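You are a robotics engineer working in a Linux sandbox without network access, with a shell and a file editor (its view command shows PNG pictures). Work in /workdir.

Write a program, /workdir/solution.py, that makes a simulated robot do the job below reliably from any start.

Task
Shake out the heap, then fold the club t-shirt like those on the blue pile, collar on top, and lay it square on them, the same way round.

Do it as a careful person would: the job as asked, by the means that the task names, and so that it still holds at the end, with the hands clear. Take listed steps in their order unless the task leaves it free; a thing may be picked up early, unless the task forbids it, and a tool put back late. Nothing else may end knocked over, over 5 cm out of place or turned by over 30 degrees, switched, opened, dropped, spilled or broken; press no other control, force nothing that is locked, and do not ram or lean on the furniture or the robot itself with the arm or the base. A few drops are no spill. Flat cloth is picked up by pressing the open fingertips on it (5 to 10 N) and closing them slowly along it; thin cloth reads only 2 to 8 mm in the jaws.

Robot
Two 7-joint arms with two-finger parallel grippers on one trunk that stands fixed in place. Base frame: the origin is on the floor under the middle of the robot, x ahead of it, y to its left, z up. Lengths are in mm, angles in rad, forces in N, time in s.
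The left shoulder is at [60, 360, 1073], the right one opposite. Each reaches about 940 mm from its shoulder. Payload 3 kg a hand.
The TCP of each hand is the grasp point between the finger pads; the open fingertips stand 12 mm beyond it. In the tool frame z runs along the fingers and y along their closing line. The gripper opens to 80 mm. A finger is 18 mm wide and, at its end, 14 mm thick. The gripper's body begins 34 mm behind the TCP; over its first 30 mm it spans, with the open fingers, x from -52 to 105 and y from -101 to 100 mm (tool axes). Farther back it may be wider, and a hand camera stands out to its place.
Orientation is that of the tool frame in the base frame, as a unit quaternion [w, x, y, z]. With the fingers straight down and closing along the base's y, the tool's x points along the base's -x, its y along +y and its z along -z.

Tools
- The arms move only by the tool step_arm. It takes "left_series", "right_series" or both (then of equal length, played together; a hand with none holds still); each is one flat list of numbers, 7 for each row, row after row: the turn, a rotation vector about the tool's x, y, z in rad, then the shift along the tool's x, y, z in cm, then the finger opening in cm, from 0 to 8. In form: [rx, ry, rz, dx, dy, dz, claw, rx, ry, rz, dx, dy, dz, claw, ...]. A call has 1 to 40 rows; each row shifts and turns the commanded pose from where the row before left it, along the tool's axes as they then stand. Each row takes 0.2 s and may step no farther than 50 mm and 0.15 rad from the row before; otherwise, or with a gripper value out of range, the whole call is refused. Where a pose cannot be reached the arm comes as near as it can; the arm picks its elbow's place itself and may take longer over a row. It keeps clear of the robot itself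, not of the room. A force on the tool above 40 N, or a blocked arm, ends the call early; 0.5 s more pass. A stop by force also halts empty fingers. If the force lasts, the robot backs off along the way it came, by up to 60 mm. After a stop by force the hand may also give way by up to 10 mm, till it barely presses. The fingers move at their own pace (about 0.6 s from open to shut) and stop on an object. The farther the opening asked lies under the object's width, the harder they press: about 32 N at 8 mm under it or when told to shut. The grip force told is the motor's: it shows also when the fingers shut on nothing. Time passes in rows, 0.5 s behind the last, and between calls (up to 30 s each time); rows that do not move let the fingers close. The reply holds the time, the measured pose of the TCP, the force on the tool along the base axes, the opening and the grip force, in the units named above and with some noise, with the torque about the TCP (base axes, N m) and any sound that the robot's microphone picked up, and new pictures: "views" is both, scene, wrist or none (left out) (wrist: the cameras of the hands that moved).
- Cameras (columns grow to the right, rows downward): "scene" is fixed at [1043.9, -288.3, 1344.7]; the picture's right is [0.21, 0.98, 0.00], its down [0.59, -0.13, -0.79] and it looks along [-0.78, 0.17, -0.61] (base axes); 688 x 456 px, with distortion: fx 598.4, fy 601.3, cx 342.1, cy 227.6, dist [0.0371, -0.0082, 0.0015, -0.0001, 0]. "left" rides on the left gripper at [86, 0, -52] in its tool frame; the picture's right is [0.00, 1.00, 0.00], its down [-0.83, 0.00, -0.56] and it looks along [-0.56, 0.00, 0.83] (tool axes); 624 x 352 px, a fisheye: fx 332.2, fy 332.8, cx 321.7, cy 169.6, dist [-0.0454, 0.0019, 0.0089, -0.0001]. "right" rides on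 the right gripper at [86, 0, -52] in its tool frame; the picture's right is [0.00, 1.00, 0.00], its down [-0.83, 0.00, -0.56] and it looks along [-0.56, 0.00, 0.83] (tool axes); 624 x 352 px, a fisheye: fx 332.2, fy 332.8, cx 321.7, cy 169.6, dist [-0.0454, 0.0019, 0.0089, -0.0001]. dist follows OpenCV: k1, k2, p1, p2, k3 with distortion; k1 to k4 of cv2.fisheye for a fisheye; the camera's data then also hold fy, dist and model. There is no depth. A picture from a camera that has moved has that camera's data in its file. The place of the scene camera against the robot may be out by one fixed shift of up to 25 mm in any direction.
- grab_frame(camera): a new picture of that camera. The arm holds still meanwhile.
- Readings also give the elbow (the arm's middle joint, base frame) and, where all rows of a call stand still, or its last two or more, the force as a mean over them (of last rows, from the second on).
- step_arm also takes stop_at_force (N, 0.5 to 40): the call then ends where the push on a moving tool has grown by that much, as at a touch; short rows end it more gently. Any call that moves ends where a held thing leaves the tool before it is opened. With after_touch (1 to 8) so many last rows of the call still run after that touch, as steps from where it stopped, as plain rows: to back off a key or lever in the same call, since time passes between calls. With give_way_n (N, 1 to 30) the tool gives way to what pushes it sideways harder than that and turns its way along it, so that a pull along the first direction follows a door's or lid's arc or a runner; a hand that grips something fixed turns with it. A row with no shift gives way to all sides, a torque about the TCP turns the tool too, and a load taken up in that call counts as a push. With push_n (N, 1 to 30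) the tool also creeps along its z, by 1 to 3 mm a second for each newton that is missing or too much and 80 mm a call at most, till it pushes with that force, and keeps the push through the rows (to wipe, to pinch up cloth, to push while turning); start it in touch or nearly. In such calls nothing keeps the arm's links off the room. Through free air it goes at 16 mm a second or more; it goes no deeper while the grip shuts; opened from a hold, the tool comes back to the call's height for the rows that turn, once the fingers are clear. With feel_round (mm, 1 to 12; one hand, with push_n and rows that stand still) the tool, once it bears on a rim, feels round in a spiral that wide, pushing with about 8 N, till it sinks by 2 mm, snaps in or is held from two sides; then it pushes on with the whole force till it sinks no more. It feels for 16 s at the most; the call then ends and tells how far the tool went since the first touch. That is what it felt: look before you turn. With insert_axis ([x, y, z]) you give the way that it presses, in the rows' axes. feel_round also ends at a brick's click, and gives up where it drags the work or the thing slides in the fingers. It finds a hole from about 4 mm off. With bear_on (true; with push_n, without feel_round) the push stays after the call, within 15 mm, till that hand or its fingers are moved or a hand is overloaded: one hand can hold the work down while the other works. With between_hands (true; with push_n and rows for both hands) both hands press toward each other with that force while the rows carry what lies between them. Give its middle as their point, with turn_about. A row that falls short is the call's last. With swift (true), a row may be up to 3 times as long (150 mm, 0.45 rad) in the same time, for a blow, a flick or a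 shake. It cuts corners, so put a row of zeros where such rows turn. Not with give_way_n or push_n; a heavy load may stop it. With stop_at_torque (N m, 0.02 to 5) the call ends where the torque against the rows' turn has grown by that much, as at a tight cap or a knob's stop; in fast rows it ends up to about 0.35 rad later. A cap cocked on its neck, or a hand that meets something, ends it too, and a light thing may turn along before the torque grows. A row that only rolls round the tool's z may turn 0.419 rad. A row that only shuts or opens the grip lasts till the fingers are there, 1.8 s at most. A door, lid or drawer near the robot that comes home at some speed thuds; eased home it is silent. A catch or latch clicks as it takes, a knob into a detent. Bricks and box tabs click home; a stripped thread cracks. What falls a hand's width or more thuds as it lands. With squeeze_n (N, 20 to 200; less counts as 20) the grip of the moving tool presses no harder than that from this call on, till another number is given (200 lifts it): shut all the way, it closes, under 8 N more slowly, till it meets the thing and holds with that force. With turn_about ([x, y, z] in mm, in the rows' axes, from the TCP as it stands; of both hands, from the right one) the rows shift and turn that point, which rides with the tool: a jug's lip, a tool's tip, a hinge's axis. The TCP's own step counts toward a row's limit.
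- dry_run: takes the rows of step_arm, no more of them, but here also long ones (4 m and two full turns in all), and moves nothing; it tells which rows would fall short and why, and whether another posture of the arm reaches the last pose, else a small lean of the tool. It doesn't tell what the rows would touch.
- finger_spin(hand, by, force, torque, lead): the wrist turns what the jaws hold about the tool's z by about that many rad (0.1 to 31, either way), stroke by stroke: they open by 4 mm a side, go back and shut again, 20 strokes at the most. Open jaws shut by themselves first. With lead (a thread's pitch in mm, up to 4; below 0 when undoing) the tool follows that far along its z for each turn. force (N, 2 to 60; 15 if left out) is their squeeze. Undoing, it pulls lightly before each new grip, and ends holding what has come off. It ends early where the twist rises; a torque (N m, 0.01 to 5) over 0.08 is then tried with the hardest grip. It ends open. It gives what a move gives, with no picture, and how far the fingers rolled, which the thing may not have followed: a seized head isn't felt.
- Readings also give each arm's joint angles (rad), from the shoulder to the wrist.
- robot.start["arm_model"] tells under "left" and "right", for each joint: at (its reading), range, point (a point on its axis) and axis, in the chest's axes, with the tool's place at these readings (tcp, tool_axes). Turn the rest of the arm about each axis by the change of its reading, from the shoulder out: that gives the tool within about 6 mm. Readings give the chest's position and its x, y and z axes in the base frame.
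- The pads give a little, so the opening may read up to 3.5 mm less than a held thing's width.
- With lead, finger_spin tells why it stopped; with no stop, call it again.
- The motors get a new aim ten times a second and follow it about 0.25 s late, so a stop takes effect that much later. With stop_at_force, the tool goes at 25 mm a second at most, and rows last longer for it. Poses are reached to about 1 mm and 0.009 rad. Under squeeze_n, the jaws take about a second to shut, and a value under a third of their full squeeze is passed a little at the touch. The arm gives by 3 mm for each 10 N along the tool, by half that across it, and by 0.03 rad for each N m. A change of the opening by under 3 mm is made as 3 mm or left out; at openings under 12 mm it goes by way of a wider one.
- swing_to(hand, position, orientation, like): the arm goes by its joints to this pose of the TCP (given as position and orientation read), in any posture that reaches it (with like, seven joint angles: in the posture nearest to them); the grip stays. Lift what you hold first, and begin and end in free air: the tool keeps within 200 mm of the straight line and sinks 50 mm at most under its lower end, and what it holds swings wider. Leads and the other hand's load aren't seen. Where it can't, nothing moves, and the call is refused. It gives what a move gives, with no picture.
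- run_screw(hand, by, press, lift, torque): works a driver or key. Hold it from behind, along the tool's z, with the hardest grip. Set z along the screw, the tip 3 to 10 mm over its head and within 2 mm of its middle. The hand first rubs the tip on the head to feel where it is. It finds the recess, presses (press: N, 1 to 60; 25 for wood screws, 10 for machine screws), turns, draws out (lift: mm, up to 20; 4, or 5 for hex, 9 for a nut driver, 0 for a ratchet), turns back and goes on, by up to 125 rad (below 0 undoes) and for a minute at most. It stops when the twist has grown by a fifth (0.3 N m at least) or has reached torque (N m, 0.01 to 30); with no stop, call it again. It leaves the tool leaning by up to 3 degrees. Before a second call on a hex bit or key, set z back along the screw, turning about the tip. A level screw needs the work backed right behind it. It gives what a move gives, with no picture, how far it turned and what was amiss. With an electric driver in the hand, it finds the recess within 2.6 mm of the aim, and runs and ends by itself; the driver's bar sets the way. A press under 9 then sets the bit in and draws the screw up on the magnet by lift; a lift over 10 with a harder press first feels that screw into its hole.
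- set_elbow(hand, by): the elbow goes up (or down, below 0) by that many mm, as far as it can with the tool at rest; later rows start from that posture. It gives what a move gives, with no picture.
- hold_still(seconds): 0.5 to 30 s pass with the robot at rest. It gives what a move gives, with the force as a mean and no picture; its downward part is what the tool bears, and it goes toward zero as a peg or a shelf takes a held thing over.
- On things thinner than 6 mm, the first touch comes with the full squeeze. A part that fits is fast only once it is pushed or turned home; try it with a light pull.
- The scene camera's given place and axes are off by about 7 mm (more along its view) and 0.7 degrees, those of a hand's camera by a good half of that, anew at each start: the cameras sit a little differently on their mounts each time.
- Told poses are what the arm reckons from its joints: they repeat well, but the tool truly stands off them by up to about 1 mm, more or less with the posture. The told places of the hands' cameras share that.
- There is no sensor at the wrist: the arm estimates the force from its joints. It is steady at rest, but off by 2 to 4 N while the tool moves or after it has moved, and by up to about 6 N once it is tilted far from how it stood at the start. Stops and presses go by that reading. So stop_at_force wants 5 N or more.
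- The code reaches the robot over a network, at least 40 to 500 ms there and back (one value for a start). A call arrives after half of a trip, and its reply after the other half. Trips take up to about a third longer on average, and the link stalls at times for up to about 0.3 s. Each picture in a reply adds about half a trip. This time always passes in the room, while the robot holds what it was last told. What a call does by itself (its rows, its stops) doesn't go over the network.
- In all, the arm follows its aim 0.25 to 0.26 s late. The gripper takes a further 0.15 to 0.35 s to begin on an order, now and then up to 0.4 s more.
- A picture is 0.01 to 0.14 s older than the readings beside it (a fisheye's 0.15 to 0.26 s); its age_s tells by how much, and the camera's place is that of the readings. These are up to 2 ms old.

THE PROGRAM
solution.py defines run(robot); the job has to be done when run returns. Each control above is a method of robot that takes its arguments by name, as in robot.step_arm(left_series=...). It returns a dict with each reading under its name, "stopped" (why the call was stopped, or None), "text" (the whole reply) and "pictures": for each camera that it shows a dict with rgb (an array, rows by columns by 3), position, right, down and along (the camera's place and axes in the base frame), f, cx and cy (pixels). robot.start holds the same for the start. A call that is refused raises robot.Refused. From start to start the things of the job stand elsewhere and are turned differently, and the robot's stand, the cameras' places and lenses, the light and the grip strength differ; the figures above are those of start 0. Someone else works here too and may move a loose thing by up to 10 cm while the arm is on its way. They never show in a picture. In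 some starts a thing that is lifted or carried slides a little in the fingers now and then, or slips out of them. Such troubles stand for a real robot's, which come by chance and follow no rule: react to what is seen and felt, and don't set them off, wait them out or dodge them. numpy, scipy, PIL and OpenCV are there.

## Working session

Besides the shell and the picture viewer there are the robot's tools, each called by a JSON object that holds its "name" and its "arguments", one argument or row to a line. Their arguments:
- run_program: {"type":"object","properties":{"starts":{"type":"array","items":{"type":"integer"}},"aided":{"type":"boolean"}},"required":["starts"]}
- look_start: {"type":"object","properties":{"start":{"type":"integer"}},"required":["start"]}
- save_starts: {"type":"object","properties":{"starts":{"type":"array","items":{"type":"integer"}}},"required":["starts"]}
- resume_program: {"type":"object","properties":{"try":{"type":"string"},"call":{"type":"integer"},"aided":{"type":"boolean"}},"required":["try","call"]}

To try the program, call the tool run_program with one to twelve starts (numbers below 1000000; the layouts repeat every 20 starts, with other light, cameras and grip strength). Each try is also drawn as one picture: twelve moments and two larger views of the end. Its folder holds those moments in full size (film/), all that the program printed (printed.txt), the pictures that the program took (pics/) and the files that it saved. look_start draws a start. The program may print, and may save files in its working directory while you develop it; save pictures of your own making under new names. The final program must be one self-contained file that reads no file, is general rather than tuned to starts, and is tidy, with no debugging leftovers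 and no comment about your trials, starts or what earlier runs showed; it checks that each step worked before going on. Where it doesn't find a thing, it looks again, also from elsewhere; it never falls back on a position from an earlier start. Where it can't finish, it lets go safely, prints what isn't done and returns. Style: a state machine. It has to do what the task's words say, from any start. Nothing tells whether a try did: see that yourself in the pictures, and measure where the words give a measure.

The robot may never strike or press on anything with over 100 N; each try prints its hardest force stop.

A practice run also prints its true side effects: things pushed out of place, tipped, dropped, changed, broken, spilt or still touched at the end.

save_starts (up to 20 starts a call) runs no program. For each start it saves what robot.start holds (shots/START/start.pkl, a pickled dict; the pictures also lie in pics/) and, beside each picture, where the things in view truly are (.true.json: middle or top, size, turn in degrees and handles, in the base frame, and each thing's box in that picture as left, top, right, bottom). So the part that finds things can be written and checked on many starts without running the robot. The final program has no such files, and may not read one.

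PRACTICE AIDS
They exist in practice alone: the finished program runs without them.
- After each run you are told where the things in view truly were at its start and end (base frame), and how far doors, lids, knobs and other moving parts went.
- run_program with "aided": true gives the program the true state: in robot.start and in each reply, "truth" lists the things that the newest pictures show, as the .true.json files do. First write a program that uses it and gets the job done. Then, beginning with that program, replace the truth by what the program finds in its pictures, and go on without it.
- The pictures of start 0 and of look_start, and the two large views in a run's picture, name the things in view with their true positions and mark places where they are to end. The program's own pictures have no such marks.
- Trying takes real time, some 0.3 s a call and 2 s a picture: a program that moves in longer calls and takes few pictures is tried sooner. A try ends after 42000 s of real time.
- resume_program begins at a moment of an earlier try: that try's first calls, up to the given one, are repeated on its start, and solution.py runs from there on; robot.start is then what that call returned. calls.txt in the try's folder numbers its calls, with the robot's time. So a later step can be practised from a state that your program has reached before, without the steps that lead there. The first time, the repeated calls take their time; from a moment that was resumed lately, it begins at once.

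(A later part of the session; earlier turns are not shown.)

View /workdir/fruns/18_1/film.png

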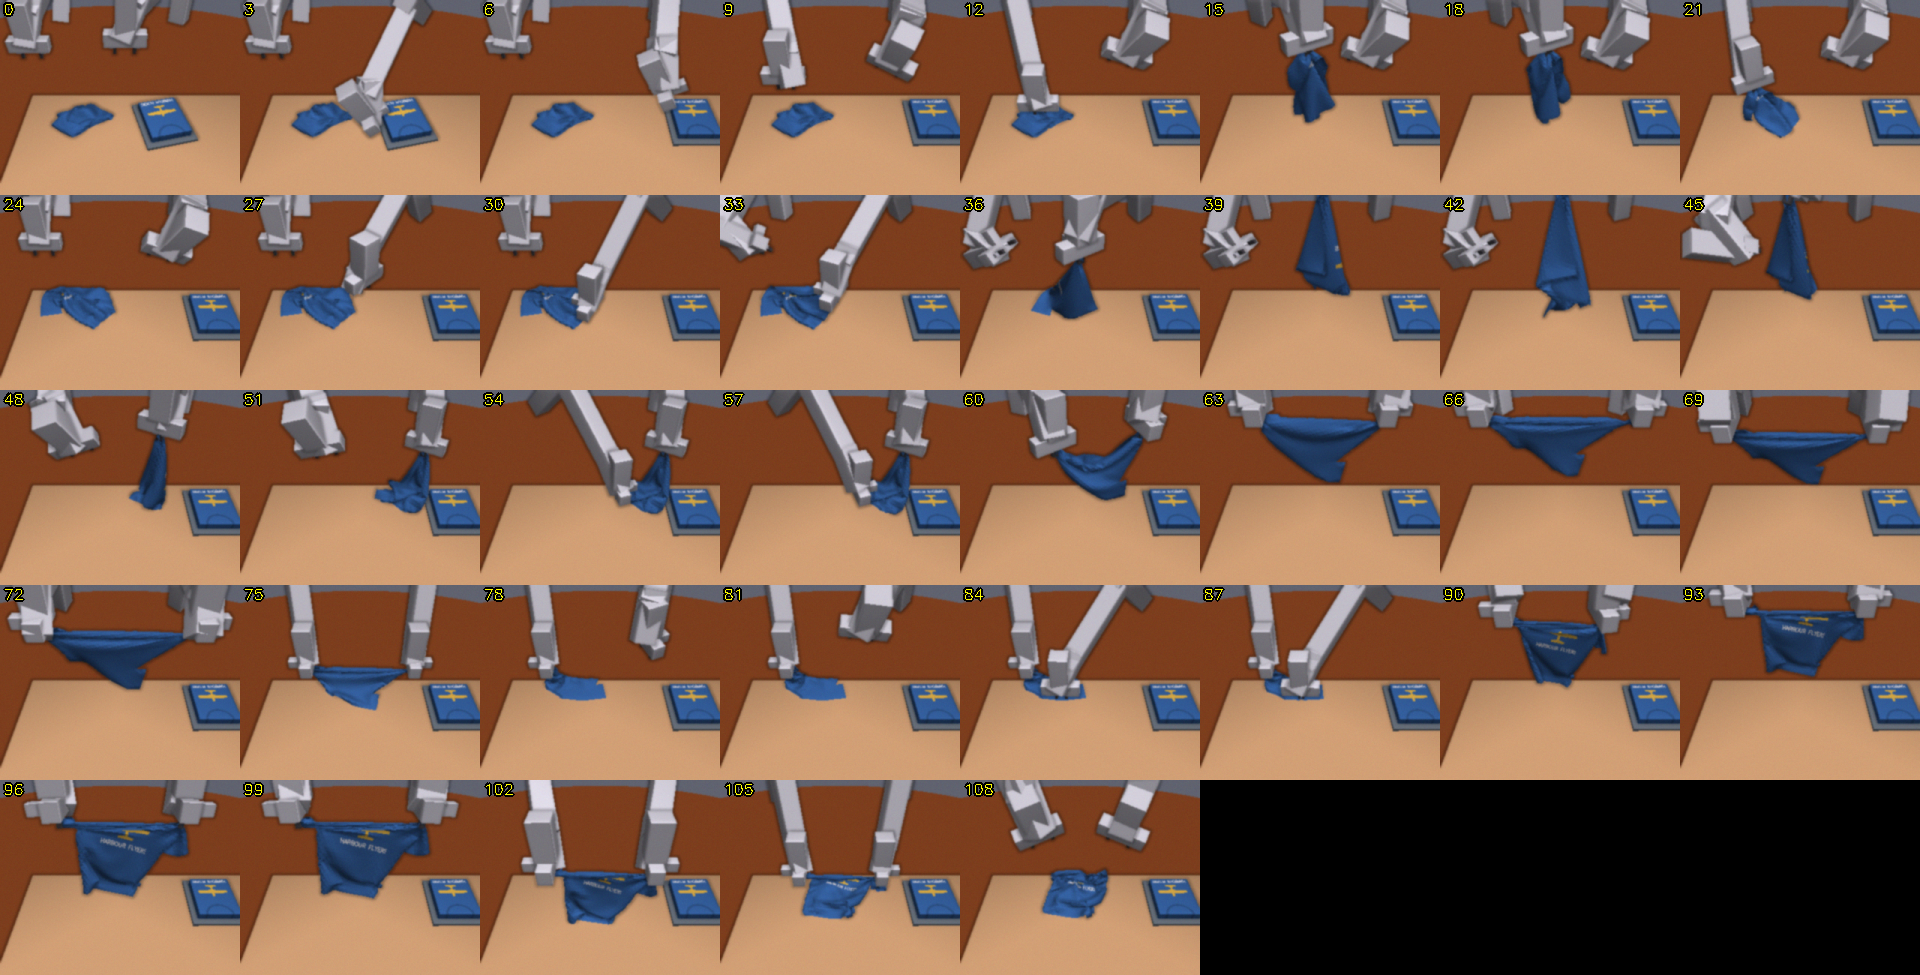

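```bash
cd /workdir; ls; ls runs fruns sim tools; wc -l sim/*.py tools/*.py solution.py
```

```text
f1.txt
f2.txt
fruns
meter.txt
pics
runs
shots
sim
solution.py
start0
tools
view
fruns:
11_2
18_1

runs:
002_start3
003_start3
004_start0
004_start1
004_start2
004_start3
005_start6
005_start9

sim:
cloth.py
fake.py
heaps
jit.py
kin.py
run.py

tools:
__pycache__
geo.py
lib.py
meter.py
mont.py
  234 sim/cloth.py
  208 sim/fake.py
  197 sim/jit.py
   33 sim/kin.py
   10 sim/run.py
   33 tools/geo.py
   93 tools/lib.py
    6 tools/meter.py
   15 tools/mont.py
   57 solution.py
  886 total
```

```bash
cd /workdir; cat tools/lib.py; cat solution.py
```

```text
import numpy as np, cv2, time
from scipy.spatial.transform import Rotation as Rot, Slerp
HANDS=('left','right')
def qR(q): return Rot.from_quat([q[1],q[2],q[3],q[0]]).as_matrix()
def Rq(R):
    q=Rot.from_matrix(R).as_quat(); return [float(q[3]),float(q[0]),float(q[1]),float(q[2])]
def unit(v): v=np.asarray(v,float); return v/np.linalg.norm(v)
DOWN=np.diag([-1.,1.,-1.])
def Rz(a): return Rot.from_rotvec([0,0,a]).as_matrix()
def Ry(a): return Rot.from_rotvec([0,a,0]).as_matrix()
def Rx(a): return Rot.from_rotvec([a,0,0]).as_matrix()
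def ori(yaw=0,pitch=0,roll=0):
    """degrees. pitch>0: fingers lean forward (away from the camera side); roll>0: fingers lean to the left"""
    return Rz(np.radians(yaw))@Ry(-np.radians(pitch))@Rx(np.radians(roll))@DOWN
CAM_P=np.array([86.,0,-52]); CAM_R=np.array([[0,1,0],[-.8273,0,-.5617],[-.5617,0,.8273]]).T
def cam_pose(eye,target,down):
    a=unit(np.subtract(target,eye)); r=unit(np.cross(down,a)); d=np.cross(a,r)
    R=np.stack([r,d,a],1)@CAM_R.T
    R=Rot.from_matrix(R).as_matrix()
    return np.asarray(eye,float)-R@CAM_P,R
class Bot:
    def __init__(s,robot):
        s.r=robot; s.last=robot.start; s.t0=time.time()
        s.gap={h:(8.0 if s.last[h+'_finger_gap']>70 else 0.0 if s.last[h+'_grip_force']>5 else s.last[h+'_finger_gap']/10) for h in HANDS}
    def pos(s,h): return np.array(s.last[h+'_position'],float)
    def rot(s,h): return qR(s.last[h+'_orientation'])
    def note(s,tag):
        L=s.last
        print(f"[{tag}] t={L['t']} real={time.time()-s.t0:.0f} stop={L['stopped']}")
        for h in HANDS: print('    ',h,L[h+'_position'],'F',L[h+'_contact_force'],'gap',L[h+'_finger_gap'],L[h+'_grip_force'],'q',L[h+'_joint angles'])
    def truth(s):
        for t in s.last.get('truth',[]) or []:
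            if t['name']=='club t-shirt': print('    truth',t)
    def play(s,paths,**kw):
        """paths: hand -> list of (p,R,gap_cm), one for each row"""
        n=max(len(p) for p in paths.values()); views=kw.pop('views',None)
        cur={h:(s.pos(h),s.rot(h)) for h in paths}; rows={}
        for h,P in paths.items():
            P=list(P)+[P[-1]]*(n-len(P)); p,R=cur[h]; out=[]
            for p2,R2,g in P:
                out.append(list(Rot.from_matrix(R.T@R2).as_rotvec())+list(R.T@(p2-p)/10)+[g]); p,R=np.array(p2,float),R2
            rows[h]=np.array(out); s.gap[h]=P[-1][2]
        for i in range(0,n,40):
            a={h+'_series':[float(x) for x in rows[h][i:i+40].ravel()] for h in rows}
            if views and i+40>=n: a['views']=views
            s.last=s.r.step_arm(**a,**kw)
            if s.last['stopped']: break
        return s.last
    def move(s,step=40,turn=0.13,hold=0,**kw):
        """left=/right= : list of waypoints (p,R or None,gap or None); hands run in step, leg by leg"""
        way={h:kw.pop(h) for h in HANDS if h in kw}
        way={h:([w] if isinstance(w,tuple) else w) for h,w in way.items()}
        cur={h:(s.pos(h),s.rot(h),s.gap[h]) for h in way}; paths={h:[] for h in way}
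        for k in range(max(len(w) for w in way.values())):
            nxt={}; n=1
            for h,w in way.items():
                t=tuple(w[k])+(None,None) if k<len(w) else cur[h]
                nxt[h]=tuple(cur[h][i] if t[i] is None else t[i] for i in range(3))
                n=max(n,np.linalg.norm(np.subtract(nxt[h][0],cur[h][0]))/step,Rot.from_matrix(cur[h][1].T@nxt[h][1]).magnitude()/turn)
            n=int(np.ceil(n))
            for h in way:
                (p,R,g),(p2,R2,g2)=cur[h],nxt[h]; rv=Rot.from_matrix(R.T@R2).as_rotvec()
                for j in range(1,n+1):
                    u=j/n; paths[h].append((p+u*(np.array(p2,float)-p),R@Rot.from_rotvec(u*rv).as_matrix(),g+(g2-g)*u))
                cur[h]=(np.array(p2,float),R2,g2)
        for h in way: paths[h]+= [paths[h][-1]]*hold
        return s.play(paths,**kw)
    def look(s,c):
        r=s.r.grab_frame(camera=c); s.last={**s.last,**r}; return r['pictures'][c]
def which_start(robot):
    import pickle
    p=np.array(robot.start['left_position'])
    return int(np.argmin([np.linalg.norm(p-pickle.load(open(f'/workdir/shots/{i}/start.pkl','rb'))['left_position']) for i in range(20)]))
def shirt(L): return [t for t in L['truth'] if t['name']=='club t-shirt'][0]
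from geo import project
SH={'left':np.array([60,360,1073.]),'right':np.array([60,-360,1073.])}; SG={'left':1,'right':-1}; OTHER={'left':'right','right':'left'}
def V(*a): return np.array(a,float)
def reach(h,p,R):
    z=R[:,2]; d=p-207*z-SH[h]; a=d@z; return np.hypot(a,np.linalg.norm(d-a*z)-88)
def lean(h,p,yaw,limit=680):
    """fingers down, leaning outward as far as the reach needs"""
    r=unit((p-SH[h])*[1,1,0]); ax=np.cross(r,[0,0,1])
    for t in np.radians(np.arange(0,111,2)):
        R=Rot.from_rotvec(ax*t).as_matrix()@ori(yaw)
        if reach(h,p,R)<limit: break
    return R
def line(h,p0,p1,y0,y1,g,n): return [(p,lean(h,p,y),g) for p,y in zip(np.linspace(p0,p1,n+1)[1:],np.linspace(y0,y1,n+1)[1:])]
def blue(rgb):
    f=cv2.GaussianBlur(rgb,(0,0),.7).astype(np.float32); return (f[...,2]-f[...,0])/(f[...,2]+f[...,0]+12)
GX,GY=np.meshgrid(np.arange(300,1100,2.),np.arange(-540,740,2.),indexing='ij')
def topmask(cam,z=743):
    uv=project(cam,np.stack([GX,GY,np.full_like(GX,z)],-1)).astype(np.float32)
    return cv2.remap(blue(cam['rgb']),uv[...,0],uv[...,1],cv2.INTER_LINEAR,borderValue=-1)>.1
import sys; sys.path.insert(0,'/workdir/tools')
from lib import *
def thing(L,n): return [t for t in L['truth'] if t['name']==n]
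def run(robot):
    b=Bot(robot); yaw={'left':0.,'right':0.}
    def note(tag):
        L=b.last; print(f"[{tag}] t={L['t']} real={time.time()-b.t0:.0f} {(L['stopped'] or '')[:70]}",*[f"{h[0]} {np.round(L[h+'_position']).astype(int)} F{L[h+'_contact_force']} gap {L[h+'_finger_gap']}" for h in HANDS])
        for t in thing(L,'club t-shirt') if L.get('pictures') else []: print('      own',np.array(t['own_corners'],int).tolist(),'neck',t['neck'],t.get('lies_open'))
    def way(h,p,y=None,g=None,n=3):
        y=yaw[h] if y is None else y; W=line(h,way.p[h],V(*p),yaw[h],y,g,n); yaw[h]=y; way.p[h]=V(*p); return W
    way.p={h:b.pos(h) for h in HANDS}
    def go(**kw):
        b.move(step=49,turn=.145,**kw); way.p={h:b.pos(h) for h in HANDS}
    def stay(h,n): return [(way.p[h],None,None)]*n
    def shake(*hs,views=None):
        d=[V(-90,0,-40),V(0,0,0),V(60,0,40),V(0,0,0)]; P={}
        for h in hs:
            p,R=b.pos(h),b.rot(h); P[h]=[(p+x,R,0) for x in [V(-70,0,-50)]*2+[V(30,0,20)]*2+[V(-70,0,-50)]*2+[V(0,0,0)]*3]
        b.play(P,swift=True,views=views)
    def tip(h,d):
        m=topmask(b.last['pictures'][h])&(GX>435)&(GY>-515)&(GY<335); m=cv2.morphologyEx(m.astype(np.uint8),cv2.MORPH_OPEN,np.ones((3,3)))
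        n,l,st,_=cv2.connectedComponentsWithStats(m); m=l==1+np.argmax(st[1:,4]); P=np.c_[GX[m],GY[m]]; t=P[np.argmax(P@d[:2])]
        a=unit(P[np.linalg.norm(P-t,axis=1)<45].mean(0)-t); print('      tip',t,a.round(2)); return t,a
    def pinch(h,t,a,**kw):
        y=np.degrees(np.arctan2(a[1],a[0])); y=(y+110)%180-110; p=np.r_[t+20*a,770.]
        go(**{h:way(h,p+[0,0,70],y,4)+way(h,p,n=1)+way(h,p-[0,0,17.5],n=1)}); note('pressed')
        p,R=b.pos(h)-[0,0,2],b.rot(h); b.play({h:[(p+[0,0,.1*(k%2+1)],R,g) for k,g in enumerate((3,2,1,0,0,0,0))]}); note('shut'); way.p[h]=b.pos(h)
    # the pile aside
    B=thing(robot.start,'shirt board')[0]; c=V(*B['centre'][:2],0); a0=np.radians(B['yaw']+90); path=[]; a=a0
    def finger(c,a,back=0,z=757): return (c+Rz(a)@V(0,-130-9-back,0)+[0,0,z],ori(np.degrees(a)-90,-28),8)
    W=[finger(c,a,25,900),finger(c,a,25)]
    while c[1]<490:
        a+=np.clip(-a,-.08,.08); c=c+Rz(a)@V(0,30,0); W.append(finger(c,a,5))
    go(left=W+[finger(c,a,25),finger(c,a,25,950)]); yaw['left']=-90; note('pushed')
    C=V(*thing(robot.start,'club t-shirt')[0]['centre']); top=thing(robot.start,'club t-shirt')[0]['top_z']
    eyeL=cam_pose([560,200,1200],[620,30,740],[1,0,0]); eyeR=cam_pose([560,-200,1200],[620,-30,740],[1,0,0])
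    go(left=[eyeL],right=way('right',C*[1,1,0]+[-10,0,top+80],g=5,n=1),views='wrist'); yaw['left']=0; print(thing(b.last,'shirt board'),thing(b.last,'folded club t-shirt')[:1])
    go(right=way('right',C*[1,1,0]+[-10,0,top-33],n=1)+[(way.p['right']+[0,0,-k*.2],None,0) for k in range(1,7)]+way('right',(650,-50,1180),30)); note('lifted')
    shake('right')
    go(right=way('right',(650,-50,1080),n=1)+way('right',(500,-330,790),n=4)+[(way.p['right']+[0,0,k*.2],None,6) for k in range(1,5)]+way('right',(420,-400,1000),0,8,n=1),left=[(eyeL[0]+[0,0,1],eyeL[1])],views='wrist'); note('laid 1')
    pinch('left',*tip('left',V(.47,.88,0)))
    go(left=way('left',(660,0,1000),n=1)+way('left',(660,0,1420),-30,n=4),right=[cam_pose([480,-420,1150],[660,0,1100],[0,0,-1])],views='wrist'); note('lifted 2'); shake('left')
    go(left=way('left',(680,-60,1380),n=1)+way('left',(450,330,980),n=4),right=[eyeR],views='wrist'); yaw['right']=0; note('laid 2')
    pinch('right',*tip('right',V(.5,-.86,0)))
    T=thing(b.last,'club t-shirt')
    go(left=way('left',(600,230,1250),-90),right=way('right',(600,-230,1250),90)); note('both')
    b.move(left=(V(600,380,1250),),right=(V(600,-380,1250),),stop_at_force=6,views='both'); note('taut'); w=(b.pos('left')[1]-b.pos('right')[1])/2-12; way.p={h:b.pos(h) for h in HANDS}
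    own=np.array(thing(b.last,'club t-shirt')[0]['own_corners']); hem=min(HANDS,key=lambda h:np.linalg.norm(own[:2]-b.pos(h),axis=1).min()); print('hem hand',hem)
    go(**{h:way(h,(700,SG[h]*w,1250),n=1) for h in HANDS}); shake(*HANDS)
    go(**{h:way(h,(790,SG[h]*w,1180),n=1)+way(h,(450,SG[h]*w,830),n=3) for h in HANDS})
    h=hem; go(**{h:[(way.p[h]+[0,0,k*.2],None,6) for k in range(1,5)]+[(way.p[h]+[0,0,120],None,8),cam_pose([560,SG[h]*100,1250],[620,SG[h]*30,740],[1,0,0])+(8,)]},views='both'); yaw[h]=0; note('laid 3')
    pinch(h,*tip(h,V(1,0,0)))
    go(**{h:way(h,(620,SG[h]*200,1280),-SG[h]*90) for h in HANDS}); note('both')
    b.move(left=(V(620,380,1280),),right=(V(620,-380,1280),),stop_at_force=6,views='both'); note('taut'); w=(b.pos('left')[1]-b.pos('right')[1])/2-10; way.p={h:b.pos(h) for h in HANDS}
    go(**{h:way(h,(740,SG[h]*w,1280),n=1) for h in HANDS}); shake(*HANDS)
    go(**{h:way(h,(900,SG[h]*w,1200),n=2)+way(h,(490,SG[h]*w,775),n=4) for h in HANDS})
    go(**{h:[(way.p[h]+[0,0,k*.2],None,5) for k in range(1,5)]+[(way.p[h]+[0,0,120],None,8),cam_pose([600,SG[h]*170,1270],[660,SG[h]*60,740],[1,0,0])+(8,)] for h in HANDS},views='both'); note('flat')
```

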